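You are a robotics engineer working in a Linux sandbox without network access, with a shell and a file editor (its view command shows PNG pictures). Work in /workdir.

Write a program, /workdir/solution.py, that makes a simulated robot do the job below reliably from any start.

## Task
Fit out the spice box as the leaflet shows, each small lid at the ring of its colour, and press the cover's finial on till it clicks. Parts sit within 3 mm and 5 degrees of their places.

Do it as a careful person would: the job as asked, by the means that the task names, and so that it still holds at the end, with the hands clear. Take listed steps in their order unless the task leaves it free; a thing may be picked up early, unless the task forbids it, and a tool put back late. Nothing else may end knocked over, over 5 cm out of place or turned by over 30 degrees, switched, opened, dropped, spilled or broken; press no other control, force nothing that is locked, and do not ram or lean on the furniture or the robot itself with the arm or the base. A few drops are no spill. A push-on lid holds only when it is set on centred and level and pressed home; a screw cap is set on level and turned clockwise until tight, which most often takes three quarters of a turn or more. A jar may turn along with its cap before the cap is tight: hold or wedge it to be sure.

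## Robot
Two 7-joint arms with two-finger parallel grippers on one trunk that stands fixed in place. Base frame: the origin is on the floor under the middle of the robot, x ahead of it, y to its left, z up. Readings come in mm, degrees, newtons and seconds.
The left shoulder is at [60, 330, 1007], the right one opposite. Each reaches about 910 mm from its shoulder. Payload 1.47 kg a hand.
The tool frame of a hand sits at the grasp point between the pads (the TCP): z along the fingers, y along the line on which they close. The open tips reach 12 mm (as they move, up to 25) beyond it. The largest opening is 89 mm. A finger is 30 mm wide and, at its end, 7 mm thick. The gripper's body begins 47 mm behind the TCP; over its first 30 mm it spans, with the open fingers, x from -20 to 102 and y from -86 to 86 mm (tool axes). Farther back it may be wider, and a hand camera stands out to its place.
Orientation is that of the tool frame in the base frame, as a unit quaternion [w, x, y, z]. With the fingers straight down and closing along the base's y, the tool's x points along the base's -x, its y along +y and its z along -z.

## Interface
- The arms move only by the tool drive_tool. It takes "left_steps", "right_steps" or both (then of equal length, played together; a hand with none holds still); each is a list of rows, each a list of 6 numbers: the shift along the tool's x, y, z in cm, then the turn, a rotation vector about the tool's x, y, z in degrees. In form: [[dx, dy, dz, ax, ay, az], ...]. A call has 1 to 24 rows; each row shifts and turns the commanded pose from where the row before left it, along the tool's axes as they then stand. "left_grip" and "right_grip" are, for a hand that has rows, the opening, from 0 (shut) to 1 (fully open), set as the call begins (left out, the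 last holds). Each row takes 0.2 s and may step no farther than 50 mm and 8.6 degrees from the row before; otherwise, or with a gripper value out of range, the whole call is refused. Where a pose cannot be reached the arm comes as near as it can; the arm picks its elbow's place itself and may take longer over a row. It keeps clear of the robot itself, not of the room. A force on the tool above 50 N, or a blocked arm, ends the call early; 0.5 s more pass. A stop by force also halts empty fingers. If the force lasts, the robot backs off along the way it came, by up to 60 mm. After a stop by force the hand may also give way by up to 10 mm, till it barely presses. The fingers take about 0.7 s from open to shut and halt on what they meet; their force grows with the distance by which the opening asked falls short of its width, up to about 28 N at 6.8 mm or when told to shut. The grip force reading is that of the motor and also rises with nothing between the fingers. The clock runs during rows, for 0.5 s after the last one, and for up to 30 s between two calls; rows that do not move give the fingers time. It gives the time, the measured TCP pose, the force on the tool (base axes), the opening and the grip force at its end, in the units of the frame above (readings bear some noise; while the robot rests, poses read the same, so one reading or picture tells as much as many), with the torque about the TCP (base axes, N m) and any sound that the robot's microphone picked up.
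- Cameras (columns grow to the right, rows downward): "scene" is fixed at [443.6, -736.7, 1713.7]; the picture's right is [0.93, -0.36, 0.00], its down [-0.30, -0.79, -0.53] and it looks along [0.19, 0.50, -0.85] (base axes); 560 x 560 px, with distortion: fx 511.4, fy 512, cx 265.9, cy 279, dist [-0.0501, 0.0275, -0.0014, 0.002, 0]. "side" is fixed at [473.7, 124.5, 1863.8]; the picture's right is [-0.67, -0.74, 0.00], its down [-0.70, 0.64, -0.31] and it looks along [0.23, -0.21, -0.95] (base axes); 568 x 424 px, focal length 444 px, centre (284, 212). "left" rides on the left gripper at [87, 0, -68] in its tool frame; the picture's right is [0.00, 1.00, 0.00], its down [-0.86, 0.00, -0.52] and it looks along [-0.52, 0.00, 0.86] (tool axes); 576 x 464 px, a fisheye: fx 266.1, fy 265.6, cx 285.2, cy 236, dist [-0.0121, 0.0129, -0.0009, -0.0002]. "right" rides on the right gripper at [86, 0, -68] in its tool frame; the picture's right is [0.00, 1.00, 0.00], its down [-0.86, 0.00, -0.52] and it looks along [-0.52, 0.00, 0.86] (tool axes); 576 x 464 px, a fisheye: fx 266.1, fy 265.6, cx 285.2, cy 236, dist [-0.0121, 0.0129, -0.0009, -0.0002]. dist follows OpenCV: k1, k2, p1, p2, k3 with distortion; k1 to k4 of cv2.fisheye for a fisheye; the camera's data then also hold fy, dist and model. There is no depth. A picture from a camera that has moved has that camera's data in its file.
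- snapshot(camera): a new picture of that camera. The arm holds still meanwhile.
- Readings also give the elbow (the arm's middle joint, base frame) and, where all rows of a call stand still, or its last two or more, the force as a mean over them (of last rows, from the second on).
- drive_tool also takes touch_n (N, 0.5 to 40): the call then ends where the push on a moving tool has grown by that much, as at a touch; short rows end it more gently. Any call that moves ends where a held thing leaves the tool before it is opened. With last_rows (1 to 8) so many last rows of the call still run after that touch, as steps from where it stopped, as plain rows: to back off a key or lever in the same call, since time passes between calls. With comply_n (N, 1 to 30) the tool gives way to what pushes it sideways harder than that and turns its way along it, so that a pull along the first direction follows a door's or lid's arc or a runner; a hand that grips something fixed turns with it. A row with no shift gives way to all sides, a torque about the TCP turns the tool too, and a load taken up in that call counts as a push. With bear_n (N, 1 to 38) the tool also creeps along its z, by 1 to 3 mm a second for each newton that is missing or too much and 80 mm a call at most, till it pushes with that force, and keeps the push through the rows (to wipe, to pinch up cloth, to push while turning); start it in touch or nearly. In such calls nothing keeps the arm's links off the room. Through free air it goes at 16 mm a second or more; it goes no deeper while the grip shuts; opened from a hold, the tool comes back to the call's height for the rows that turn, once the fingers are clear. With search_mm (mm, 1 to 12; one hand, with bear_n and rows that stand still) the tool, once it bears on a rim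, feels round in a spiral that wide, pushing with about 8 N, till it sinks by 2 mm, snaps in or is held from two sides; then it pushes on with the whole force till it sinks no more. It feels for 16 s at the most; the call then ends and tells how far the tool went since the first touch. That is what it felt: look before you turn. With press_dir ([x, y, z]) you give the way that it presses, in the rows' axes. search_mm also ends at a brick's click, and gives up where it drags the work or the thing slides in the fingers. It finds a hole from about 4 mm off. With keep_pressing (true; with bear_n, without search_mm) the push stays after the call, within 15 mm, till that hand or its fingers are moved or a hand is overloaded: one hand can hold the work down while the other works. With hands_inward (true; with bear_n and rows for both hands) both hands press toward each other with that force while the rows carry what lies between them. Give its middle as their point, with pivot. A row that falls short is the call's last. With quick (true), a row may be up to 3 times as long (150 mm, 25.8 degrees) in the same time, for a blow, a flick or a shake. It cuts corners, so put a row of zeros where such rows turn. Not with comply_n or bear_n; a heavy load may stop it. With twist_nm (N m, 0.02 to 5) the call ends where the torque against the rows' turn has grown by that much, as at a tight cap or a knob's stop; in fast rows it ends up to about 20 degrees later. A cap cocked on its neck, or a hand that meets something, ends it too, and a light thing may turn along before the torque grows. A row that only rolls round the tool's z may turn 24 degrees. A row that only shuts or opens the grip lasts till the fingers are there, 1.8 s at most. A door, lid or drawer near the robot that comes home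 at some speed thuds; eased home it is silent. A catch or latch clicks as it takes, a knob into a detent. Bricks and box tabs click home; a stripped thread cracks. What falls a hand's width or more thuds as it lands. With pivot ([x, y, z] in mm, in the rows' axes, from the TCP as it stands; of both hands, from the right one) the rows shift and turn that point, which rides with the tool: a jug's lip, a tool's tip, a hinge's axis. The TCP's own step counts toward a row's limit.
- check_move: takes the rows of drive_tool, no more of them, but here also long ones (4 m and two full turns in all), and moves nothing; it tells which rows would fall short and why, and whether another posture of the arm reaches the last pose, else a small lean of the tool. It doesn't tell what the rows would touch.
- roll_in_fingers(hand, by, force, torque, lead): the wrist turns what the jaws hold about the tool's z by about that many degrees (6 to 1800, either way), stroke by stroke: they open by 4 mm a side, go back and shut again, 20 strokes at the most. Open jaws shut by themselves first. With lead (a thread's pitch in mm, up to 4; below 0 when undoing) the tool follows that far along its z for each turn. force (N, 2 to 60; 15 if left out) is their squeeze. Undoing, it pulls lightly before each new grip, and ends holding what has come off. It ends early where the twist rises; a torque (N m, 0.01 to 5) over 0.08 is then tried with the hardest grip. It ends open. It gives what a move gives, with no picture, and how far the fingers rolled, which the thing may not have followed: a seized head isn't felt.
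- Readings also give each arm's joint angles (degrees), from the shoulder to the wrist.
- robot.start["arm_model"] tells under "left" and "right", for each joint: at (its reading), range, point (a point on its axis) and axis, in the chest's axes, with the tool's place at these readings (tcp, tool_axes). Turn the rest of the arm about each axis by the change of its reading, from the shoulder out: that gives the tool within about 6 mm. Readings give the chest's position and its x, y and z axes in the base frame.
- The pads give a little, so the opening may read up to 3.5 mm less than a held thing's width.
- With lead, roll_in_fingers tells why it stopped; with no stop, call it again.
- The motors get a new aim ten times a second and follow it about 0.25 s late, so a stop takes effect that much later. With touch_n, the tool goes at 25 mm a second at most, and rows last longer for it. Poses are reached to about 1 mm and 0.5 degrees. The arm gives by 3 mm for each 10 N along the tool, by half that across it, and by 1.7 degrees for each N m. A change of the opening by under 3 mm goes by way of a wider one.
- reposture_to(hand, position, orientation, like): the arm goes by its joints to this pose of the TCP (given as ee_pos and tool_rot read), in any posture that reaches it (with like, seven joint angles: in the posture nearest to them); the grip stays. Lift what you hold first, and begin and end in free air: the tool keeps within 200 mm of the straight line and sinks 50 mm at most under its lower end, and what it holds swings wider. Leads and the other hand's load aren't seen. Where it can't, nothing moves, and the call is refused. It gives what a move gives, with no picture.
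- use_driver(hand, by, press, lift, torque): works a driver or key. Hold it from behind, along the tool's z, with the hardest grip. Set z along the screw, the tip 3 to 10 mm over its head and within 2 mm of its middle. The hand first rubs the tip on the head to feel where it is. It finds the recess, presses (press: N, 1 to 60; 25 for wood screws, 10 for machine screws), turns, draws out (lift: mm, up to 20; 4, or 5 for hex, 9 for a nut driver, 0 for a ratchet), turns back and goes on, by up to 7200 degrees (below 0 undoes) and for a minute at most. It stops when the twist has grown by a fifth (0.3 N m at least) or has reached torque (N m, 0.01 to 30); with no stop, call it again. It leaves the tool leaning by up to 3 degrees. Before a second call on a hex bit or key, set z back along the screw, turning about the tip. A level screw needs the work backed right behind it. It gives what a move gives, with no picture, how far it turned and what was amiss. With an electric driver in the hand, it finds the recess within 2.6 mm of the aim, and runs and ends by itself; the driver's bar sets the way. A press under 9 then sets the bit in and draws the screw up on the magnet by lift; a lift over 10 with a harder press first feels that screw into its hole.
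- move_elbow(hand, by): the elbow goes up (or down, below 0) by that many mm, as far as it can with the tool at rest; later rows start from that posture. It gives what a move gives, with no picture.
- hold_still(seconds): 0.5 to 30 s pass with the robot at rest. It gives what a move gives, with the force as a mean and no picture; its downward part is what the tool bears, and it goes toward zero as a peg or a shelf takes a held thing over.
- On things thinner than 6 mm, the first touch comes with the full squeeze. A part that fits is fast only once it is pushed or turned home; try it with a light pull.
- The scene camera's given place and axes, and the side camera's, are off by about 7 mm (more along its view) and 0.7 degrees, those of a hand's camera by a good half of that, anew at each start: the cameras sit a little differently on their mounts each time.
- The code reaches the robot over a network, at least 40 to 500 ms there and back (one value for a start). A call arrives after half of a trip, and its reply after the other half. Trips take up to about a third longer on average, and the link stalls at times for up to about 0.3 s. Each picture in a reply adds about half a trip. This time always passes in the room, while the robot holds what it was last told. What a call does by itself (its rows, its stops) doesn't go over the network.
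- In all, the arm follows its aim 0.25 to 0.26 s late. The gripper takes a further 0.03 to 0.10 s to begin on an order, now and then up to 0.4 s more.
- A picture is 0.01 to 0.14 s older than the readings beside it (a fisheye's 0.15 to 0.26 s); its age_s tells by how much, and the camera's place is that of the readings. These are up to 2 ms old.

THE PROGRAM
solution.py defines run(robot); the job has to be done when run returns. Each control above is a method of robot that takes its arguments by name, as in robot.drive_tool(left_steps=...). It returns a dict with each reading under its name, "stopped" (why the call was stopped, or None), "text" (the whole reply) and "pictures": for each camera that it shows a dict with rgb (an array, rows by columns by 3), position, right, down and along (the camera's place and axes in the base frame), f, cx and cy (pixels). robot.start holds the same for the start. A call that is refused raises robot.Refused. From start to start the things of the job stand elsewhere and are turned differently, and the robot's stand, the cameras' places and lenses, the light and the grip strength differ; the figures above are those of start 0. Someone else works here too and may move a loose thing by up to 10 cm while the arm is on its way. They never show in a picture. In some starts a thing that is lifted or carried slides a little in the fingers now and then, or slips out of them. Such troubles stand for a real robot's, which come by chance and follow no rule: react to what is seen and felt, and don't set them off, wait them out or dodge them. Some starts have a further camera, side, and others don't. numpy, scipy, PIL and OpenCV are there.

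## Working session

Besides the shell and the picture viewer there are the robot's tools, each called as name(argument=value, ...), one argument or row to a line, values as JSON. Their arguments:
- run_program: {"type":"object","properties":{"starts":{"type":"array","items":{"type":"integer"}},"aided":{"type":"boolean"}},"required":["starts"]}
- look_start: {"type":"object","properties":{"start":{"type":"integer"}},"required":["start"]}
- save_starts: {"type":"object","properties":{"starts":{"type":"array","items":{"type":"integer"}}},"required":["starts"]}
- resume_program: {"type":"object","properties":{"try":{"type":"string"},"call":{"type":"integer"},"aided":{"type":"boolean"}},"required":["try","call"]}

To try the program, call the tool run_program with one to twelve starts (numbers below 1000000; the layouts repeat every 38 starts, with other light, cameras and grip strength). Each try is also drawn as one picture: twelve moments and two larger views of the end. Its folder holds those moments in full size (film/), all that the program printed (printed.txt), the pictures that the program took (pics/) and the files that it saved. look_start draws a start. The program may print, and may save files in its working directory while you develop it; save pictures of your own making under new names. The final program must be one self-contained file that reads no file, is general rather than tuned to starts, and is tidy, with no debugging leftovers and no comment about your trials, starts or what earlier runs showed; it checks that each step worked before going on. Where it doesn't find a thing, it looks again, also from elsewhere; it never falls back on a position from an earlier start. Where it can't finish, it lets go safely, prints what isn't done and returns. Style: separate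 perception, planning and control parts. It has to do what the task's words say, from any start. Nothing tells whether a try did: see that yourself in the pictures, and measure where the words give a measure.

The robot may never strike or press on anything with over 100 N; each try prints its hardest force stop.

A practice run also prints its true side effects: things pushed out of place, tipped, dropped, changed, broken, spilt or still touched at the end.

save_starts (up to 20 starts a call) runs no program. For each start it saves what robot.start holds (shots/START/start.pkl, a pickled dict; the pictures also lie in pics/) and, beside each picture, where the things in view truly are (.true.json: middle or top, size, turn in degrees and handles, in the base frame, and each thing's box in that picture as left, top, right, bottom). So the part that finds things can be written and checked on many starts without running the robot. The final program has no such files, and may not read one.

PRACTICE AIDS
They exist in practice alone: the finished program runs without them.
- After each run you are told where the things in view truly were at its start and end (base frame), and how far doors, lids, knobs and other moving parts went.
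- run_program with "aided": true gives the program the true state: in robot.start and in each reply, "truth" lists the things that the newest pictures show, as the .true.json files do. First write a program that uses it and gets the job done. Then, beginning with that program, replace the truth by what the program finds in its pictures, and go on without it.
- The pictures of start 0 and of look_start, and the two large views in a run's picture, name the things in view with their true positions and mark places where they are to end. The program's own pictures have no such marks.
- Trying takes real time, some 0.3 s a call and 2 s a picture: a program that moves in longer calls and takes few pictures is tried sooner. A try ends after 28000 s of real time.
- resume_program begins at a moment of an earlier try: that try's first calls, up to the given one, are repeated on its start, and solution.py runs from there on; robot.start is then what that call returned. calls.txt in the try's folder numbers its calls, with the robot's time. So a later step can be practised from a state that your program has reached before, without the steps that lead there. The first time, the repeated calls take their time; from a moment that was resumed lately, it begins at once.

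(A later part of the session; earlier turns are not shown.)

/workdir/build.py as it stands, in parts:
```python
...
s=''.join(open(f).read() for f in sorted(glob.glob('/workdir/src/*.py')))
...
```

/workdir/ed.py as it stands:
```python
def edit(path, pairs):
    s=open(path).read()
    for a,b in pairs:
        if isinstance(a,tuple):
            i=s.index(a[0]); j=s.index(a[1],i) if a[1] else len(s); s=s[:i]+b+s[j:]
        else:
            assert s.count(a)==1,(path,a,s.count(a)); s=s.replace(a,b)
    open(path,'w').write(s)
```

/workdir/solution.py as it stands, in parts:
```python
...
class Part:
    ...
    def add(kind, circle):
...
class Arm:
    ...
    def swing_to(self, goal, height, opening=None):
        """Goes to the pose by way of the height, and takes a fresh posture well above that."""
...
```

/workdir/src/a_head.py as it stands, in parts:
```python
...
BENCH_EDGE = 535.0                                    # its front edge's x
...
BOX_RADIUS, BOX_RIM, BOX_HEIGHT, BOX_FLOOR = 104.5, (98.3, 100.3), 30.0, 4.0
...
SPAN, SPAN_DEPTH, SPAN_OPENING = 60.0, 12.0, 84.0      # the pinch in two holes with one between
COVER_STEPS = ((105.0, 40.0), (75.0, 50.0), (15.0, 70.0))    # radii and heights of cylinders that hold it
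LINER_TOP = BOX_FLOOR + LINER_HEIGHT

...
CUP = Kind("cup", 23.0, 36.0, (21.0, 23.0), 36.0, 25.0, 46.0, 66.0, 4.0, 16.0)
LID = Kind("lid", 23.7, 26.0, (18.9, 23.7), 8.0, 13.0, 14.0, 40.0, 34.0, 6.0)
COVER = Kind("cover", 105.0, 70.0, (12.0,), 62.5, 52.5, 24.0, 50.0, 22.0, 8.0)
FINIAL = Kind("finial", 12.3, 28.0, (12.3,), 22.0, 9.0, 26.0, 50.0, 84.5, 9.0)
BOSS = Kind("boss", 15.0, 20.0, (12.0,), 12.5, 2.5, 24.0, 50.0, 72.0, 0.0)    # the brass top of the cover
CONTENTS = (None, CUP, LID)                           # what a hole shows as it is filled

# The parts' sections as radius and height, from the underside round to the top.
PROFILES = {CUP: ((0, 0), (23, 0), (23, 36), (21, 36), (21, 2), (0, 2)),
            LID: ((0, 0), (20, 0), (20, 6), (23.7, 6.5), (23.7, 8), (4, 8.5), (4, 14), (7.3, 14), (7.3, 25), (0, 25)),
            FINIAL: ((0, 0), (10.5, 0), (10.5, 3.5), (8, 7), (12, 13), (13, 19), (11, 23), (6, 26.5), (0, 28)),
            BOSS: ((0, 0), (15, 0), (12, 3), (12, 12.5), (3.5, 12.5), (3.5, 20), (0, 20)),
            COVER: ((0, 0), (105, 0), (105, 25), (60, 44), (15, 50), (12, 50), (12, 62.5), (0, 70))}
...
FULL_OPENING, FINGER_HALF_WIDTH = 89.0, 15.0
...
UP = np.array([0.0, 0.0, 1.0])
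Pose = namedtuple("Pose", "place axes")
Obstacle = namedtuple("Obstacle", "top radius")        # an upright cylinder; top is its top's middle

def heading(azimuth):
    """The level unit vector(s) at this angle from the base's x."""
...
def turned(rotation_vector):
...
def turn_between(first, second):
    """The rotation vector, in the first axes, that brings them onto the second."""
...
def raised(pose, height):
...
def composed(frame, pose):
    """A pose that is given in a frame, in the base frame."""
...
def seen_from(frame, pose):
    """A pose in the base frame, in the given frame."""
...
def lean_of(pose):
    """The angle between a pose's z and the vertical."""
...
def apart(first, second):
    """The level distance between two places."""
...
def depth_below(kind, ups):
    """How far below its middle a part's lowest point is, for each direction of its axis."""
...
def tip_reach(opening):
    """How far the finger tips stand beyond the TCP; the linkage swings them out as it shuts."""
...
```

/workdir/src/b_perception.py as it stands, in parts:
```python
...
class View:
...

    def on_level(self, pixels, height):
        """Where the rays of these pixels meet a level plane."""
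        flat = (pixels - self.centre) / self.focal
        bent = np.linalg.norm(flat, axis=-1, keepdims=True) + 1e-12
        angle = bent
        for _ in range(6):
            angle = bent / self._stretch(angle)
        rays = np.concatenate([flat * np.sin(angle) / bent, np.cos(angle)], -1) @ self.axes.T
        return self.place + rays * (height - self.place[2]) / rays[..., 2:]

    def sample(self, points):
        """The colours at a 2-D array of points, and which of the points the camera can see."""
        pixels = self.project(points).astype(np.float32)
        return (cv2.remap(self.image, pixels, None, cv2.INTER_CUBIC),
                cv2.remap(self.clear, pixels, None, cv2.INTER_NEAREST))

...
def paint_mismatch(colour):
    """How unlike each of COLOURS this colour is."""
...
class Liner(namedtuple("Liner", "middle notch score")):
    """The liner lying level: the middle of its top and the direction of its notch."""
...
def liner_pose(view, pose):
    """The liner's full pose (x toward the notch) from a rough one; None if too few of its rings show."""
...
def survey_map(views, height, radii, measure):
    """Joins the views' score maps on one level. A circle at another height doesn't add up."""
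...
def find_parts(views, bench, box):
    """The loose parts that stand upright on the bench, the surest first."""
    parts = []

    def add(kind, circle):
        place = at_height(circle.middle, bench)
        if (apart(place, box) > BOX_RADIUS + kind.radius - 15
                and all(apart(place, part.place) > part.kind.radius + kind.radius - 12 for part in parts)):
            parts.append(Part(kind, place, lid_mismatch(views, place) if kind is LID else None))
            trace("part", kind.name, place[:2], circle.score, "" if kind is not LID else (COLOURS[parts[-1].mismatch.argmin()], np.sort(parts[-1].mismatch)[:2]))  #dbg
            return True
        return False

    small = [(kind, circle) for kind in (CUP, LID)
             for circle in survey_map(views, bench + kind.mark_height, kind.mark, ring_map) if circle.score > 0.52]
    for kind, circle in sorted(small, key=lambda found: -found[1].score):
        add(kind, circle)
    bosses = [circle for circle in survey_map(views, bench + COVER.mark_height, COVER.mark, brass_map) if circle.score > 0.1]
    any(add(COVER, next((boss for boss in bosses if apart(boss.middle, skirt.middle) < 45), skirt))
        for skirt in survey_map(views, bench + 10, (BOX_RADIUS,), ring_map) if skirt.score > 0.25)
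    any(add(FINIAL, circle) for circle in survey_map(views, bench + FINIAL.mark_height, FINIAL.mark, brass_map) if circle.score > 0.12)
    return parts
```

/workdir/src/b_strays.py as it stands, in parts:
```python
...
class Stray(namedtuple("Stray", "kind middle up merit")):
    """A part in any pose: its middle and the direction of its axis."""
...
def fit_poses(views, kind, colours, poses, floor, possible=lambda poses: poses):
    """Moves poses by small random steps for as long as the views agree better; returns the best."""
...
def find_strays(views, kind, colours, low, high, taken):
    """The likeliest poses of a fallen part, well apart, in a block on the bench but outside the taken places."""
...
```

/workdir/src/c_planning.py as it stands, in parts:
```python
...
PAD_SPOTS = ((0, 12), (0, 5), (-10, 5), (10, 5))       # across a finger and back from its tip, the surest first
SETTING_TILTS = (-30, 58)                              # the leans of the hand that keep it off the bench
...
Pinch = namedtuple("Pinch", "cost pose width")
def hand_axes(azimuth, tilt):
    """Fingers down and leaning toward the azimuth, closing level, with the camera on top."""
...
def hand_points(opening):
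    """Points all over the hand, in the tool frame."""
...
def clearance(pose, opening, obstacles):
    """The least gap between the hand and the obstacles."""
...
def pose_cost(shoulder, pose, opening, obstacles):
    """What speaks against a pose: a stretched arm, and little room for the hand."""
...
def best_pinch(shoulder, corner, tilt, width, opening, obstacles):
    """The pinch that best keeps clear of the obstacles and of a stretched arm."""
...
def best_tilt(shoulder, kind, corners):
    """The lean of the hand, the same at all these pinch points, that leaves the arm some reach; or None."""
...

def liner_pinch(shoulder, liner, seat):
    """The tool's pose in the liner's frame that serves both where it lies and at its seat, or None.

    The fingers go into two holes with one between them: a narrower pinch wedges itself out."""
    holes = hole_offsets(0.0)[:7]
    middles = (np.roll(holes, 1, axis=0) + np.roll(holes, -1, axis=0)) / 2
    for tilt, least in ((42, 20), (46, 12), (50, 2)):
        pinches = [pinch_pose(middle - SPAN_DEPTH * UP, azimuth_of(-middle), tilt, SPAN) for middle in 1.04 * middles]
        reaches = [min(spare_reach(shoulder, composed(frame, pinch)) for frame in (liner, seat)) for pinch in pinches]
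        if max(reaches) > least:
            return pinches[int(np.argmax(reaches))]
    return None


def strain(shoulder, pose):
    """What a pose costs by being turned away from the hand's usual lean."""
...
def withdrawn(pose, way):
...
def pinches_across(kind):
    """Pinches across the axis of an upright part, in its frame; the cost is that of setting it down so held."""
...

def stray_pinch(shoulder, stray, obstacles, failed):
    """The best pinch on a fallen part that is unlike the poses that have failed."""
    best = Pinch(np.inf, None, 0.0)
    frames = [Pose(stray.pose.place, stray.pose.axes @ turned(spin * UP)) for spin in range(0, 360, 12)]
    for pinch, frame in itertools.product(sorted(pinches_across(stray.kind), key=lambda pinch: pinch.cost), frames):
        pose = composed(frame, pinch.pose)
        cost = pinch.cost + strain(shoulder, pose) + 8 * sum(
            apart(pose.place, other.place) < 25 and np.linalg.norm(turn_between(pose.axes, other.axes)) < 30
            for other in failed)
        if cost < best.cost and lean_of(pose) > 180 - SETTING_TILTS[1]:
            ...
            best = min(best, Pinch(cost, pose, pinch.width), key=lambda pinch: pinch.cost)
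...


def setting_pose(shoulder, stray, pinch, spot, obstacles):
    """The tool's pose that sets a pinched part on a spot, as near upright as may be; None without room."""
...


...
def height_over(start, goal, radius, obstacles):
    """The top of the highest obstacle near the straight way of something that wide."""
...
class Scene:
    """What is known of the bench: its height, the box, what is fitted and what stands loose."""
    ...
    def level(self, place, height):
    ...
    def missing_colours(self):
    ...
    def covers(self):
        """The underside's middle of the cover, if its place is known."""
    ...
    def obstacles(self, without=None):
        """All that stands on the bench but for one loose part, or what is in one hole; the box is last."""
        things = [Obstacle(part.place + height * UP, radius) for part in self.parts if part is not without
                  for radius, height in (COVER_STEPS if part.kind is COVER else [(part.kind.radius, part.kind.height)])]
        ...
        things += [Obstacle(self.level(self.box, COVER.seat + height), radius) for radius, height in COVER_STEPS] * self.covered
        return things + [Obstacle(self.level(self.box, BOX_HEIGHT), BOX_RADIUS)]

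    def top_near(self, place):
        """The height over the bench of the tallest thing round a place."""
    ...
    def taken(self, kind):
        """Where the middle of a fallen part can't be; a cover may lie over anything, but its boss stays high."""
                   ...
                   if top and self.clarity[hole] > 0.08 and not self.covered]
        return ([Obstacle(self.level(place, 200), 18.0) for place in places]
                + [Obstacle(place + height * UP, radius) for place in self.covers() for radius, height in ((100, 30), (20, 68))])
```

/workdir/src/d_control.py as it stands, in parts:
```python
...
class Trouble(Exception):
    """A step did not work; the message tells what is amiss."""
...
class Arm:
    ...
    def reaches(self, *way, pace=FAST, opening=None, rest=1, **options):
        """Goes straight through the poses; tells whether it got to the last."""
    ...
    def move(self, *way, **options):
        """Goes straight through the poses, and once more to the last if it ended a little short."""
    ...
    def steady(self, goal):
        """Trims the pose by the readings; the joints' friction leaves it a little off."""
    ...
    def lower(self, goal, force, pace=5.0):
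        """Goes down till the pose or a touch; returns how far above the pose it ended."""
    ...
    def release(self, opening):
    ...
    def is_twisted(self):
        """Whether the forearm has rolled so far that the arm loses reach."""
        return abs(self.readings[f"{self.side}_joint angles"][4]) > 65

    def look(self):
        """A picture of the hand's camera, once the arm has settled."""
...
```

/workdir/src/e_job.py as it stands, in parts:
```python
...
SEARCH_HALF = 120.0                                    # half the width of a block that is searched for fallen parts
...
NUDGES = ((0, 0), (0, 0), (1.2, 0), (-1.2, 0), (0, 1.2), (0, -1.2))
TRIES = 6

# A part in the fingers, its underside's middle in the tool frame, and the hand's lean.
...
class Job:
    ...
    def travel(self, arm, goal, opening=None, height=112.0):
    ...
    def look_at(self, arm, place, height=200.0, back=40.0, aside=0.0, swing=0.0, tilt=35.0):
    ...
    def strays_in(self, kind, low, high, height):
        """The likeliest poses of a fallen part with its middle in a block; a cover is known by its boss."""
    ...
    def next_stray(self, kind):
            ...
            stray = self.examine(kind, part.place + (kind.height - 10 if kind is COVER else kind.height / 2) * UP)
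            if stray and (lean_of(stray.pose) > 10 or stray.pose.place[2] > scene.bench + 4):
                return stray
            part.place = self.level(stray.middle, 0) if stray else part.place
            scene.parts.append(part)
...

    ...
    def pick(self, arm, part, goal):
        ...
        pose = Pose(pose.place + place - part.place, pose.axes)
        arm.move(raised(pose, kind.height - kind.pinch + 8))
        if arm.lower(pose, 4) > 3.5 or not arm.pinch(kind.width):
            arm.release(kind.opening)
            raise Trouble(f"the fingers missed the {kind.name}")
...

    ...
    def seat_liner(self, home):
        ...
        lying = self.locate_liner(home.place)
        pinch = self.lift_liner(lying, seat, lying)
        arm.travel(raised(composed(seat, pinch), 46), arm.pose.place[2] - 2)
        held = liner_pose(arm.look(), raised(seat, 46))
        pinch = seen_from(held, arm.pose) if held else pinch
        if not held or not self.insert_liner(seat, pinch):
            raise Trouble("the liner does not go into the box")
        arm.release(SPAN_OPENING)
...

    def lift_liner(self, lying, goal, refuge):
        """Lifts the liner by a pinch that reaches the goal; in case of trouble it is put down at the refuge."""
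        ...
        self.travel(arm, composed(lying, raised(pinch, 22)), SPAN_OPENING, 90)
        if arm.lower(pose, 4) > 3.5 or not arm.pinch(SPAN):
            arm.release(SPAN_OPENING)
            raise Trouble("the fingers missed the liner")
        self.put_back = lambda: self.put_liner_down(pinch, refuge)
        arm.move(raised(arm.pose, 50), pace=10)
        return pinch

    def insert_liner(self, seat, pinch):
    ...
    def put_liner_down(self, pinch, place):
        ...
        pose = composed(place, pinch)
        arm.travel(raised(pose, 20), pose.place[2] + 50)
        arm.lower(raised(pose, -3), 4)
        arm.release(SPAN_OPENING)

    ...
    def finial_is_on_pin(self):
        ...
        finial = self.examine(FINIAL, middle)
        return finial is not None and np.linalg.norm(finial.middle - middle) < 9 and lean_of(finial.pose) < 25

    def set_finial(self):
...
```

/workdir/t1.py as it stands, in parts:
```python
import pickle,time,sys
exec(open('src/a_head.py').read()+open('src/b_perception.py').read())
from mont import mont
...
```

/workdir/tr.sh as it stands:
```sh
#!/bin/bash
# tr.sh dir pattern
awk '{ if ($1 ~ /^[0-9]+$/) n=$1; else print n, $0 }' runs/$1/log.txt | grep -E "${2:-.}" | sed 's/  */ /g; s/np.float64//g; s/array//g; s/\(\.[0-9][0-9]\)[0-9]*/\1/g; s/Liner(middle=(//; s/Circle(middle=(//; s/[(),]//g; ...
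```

```bash
cd /workdir && python3 - <<'E'
import glob,re,collections
C=collections.Counter(); N=0; per=[]
for f in sorted(glob.glob('runs/03[02345]*/log.txt')):
    N+=1; kind='liner'; prev=''; k=0; ev=[]
    for l in open(f):
        m=re.search(r'# (pick|stand up) (\w+)',l)
        if m: kind=m.group(2)+('*' if m.group(1)!='pick' else '')
        if 'slipped' in l and 'DROP' not in prev:
            C[kind]+=1; k+=1
            if kind.startswith('finial'): ev.append(re.search(r'\[.*\]',l).group(0))
        prev=l
    per.append(k)
    if ev: print(f[5:-8],ev)
print(N,C,collections.Counter(per))
E
./tr.sh 035_start4 'finial' 160 | tail -5;  ./tr.sh 035_start10 'finial' 160 | tail -6; ./tr.sh 035_start13 'finial' 200 | tail -22
```

```text
035_start10 ['[ 568.8 -150.1  865.5]']
035_start13 ['[ 665.  -171.6  796.2]']
035_start4 ['[ 613.  -203.3  866.6]']
39 Counter({'cup': 17, 'cover': 4, 'lid': 3, 'finial': 2, 'liner': 1, 'finial*': 1}) Counter({0: 27, 1: 4, 2: 3, 3: 3, 4: 1, 5: 1})
894 strays finial 0.36 [793. -150. 831.] 159 149 0.36 [790. -149. 830.] 147 -28 0.31 [792. -149. 831.] 93 -71 0.29 [792. -151. 831.] 139 108
918 part finial [573. -209.] 0.2 
930 strays finial 0.72 [574. -209. 754.] 5 -62 0.66 [575. -209. 755.] 29 -135 0.59 [575. -210. 755.] 21 147 0.56 [573. -209. 756.] 38 -48
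933 pick finial [574.15 -210.47 761.81] score=0.71 [0.22 -1.27 22.] 38 13.25
944 finial gap [-0.42 0.26 -0.51] True
644 TROUBLE press_finial a part has slipped out of the fingers [568.8 -150.1 865.5] 1060.2
658 strays finial 0.44 [747. -154. 831.] 25 -170 0.4 [749. -154. 831.] 110 -167 0.39 [746. -151. 831.] 37 142 0.37 [749. -155. 831.] 160 147
682 part finial [566. -150.] 0.25 
694 strays finial 0.79 [568. -147. 754.] 2 -69 0.65 [568. -147. 756.] 27 -120 0.62 [568. -149. 756.] 35 135 0.56 [567. -148. 752.] 170 8
697 pick finial [567.23 -147.73 762.42] score=0.75 [-0.31 -0.51 22.] 38 19.82
708 finial gap [-0.55 0.06 -0.51] True
825 stand up finial [673.23 -170.26 753.93] 178.26 64.77 0.78 right cost 33.46 w 26.0 z [0.71 0.32 -0.63] x [0.58 0.23 0.78] spot [615. -170.26 739.74] z [0.13 -0.48 -0.87] x [-0.22 0.84 -0.5] left 10
831 TROUBLE press_finial a part has slipped out of the fingers [665. -171.6 796.2] 1310.5
848 strays finial 0.39 [807. -149. 830.] 145 -45 0.37 [809. -150. 830.] 152 -170 0.31 [800. -152. 836.] 128 15 0.27 [797. -148. 839.] 124 41
872 part finial [732. -242.] 0.17 
884 strays finial 0.62 [736. -243. 753.] 145 145 0.51 [736. -243. 754.] 69 154 0.5 [735. -241. 754.] 19 -165 0.49 [736. -243. 753.] 71 118
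884 stand up finial [736.21 -242.58 753.23] 144.51 144.99 0.62 right cost 239.7 w 26.0 z [0.02 0.48 -0.88] x [-0.98 -0.17 -0.11] spot [630. -242.58 739.74] z [0. 0.85 -0.53] x [0. 0.53 0.85] left 92.0
891 TROUBLE press_finial the fingers missed the fallen finial 1412.7
908 strays finial 0.34 [809. -150. 831.] 161 147 0.32 [805. -148. 831.] 134 -8 0.31 [804. -149. 834.] 133 -60 0.29 [800. -150. 837.] 127 17
932 part finial [732. -243.] 0.17 
944 strays finial 0.63 [736. -243. 753.] 145 150 0.52 [736. -243. 755.] 68 154 0.5 [735. -243. 755.] 70 118 0.49 [735. -243. 754.] 13 161
944 stand up finial [736.3 -243.28 752.86] 145.31 150.18 0.63 right cost 225.74 w 26.0 z [-0.01 0.44 -0.9] x [-0.98 -0.2 -0.09] spot [630. -243.28 739.74] z [0. 0.85 -0.53] x [0. 0.53 0.85] left 92.0
951 TROUBLE press_finial the fingers missed the fallen finial 1521.5
968 strays finial 0.41 [807. -150. 833.] 15 -146 0.39 [805. -147. 831.] 31 159 0.35 [808. -150. 831.] 160 148 0.35 [806. -148. 830.] 147 -49
992 part finial [734. -244.] 0.17 
1004 strays finial 0.65 [737. -244. 754.] 144 144 0.53 [737. -244. 754.] 67 151 0.51 [736. -244. 754.] 14 152 0.5 [738. -244. 752.] 90 166
1004 stand up finial [737.09 -243.75 754.19] 144.07 144.14 0.65 right cost 239.83 w 26.0 z [0.02 0.49 -0.87] x [-0.98 -0.16 -0.11] spot [630. -243.75 739.74] z [0. 0.85 -0.53] x [0. 0.53 0.85] left 92
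1011 TROUBLE press_finial the fingers missed the fallen finial 1631.1
1028 strays finial 0.26 [799. -139. 840.] 61 129 0.25 [791. -144. 849.] 129 64 0.24 [797. -151. 842.] 136 11 0.23 [795. -145. 843.] 132 45
1052 part finial [733. -243.] 0.17 
1064 strays finial 0.16 [717. -225. 754.] 121 -136 0.16 [718. -226. 752.] 96 -146 0.13 [726. -231. 757.] 92 -102 0.11 [721. -230. 762.] 90 -135
1067 pick finial [734.96 -243.76 761.74] score=0.50 [1.96 -0.76 22.] 38 47.36
1068 TROUBLE press_finial the right arm can't get to [733. -246. 805.] 1722.6
```

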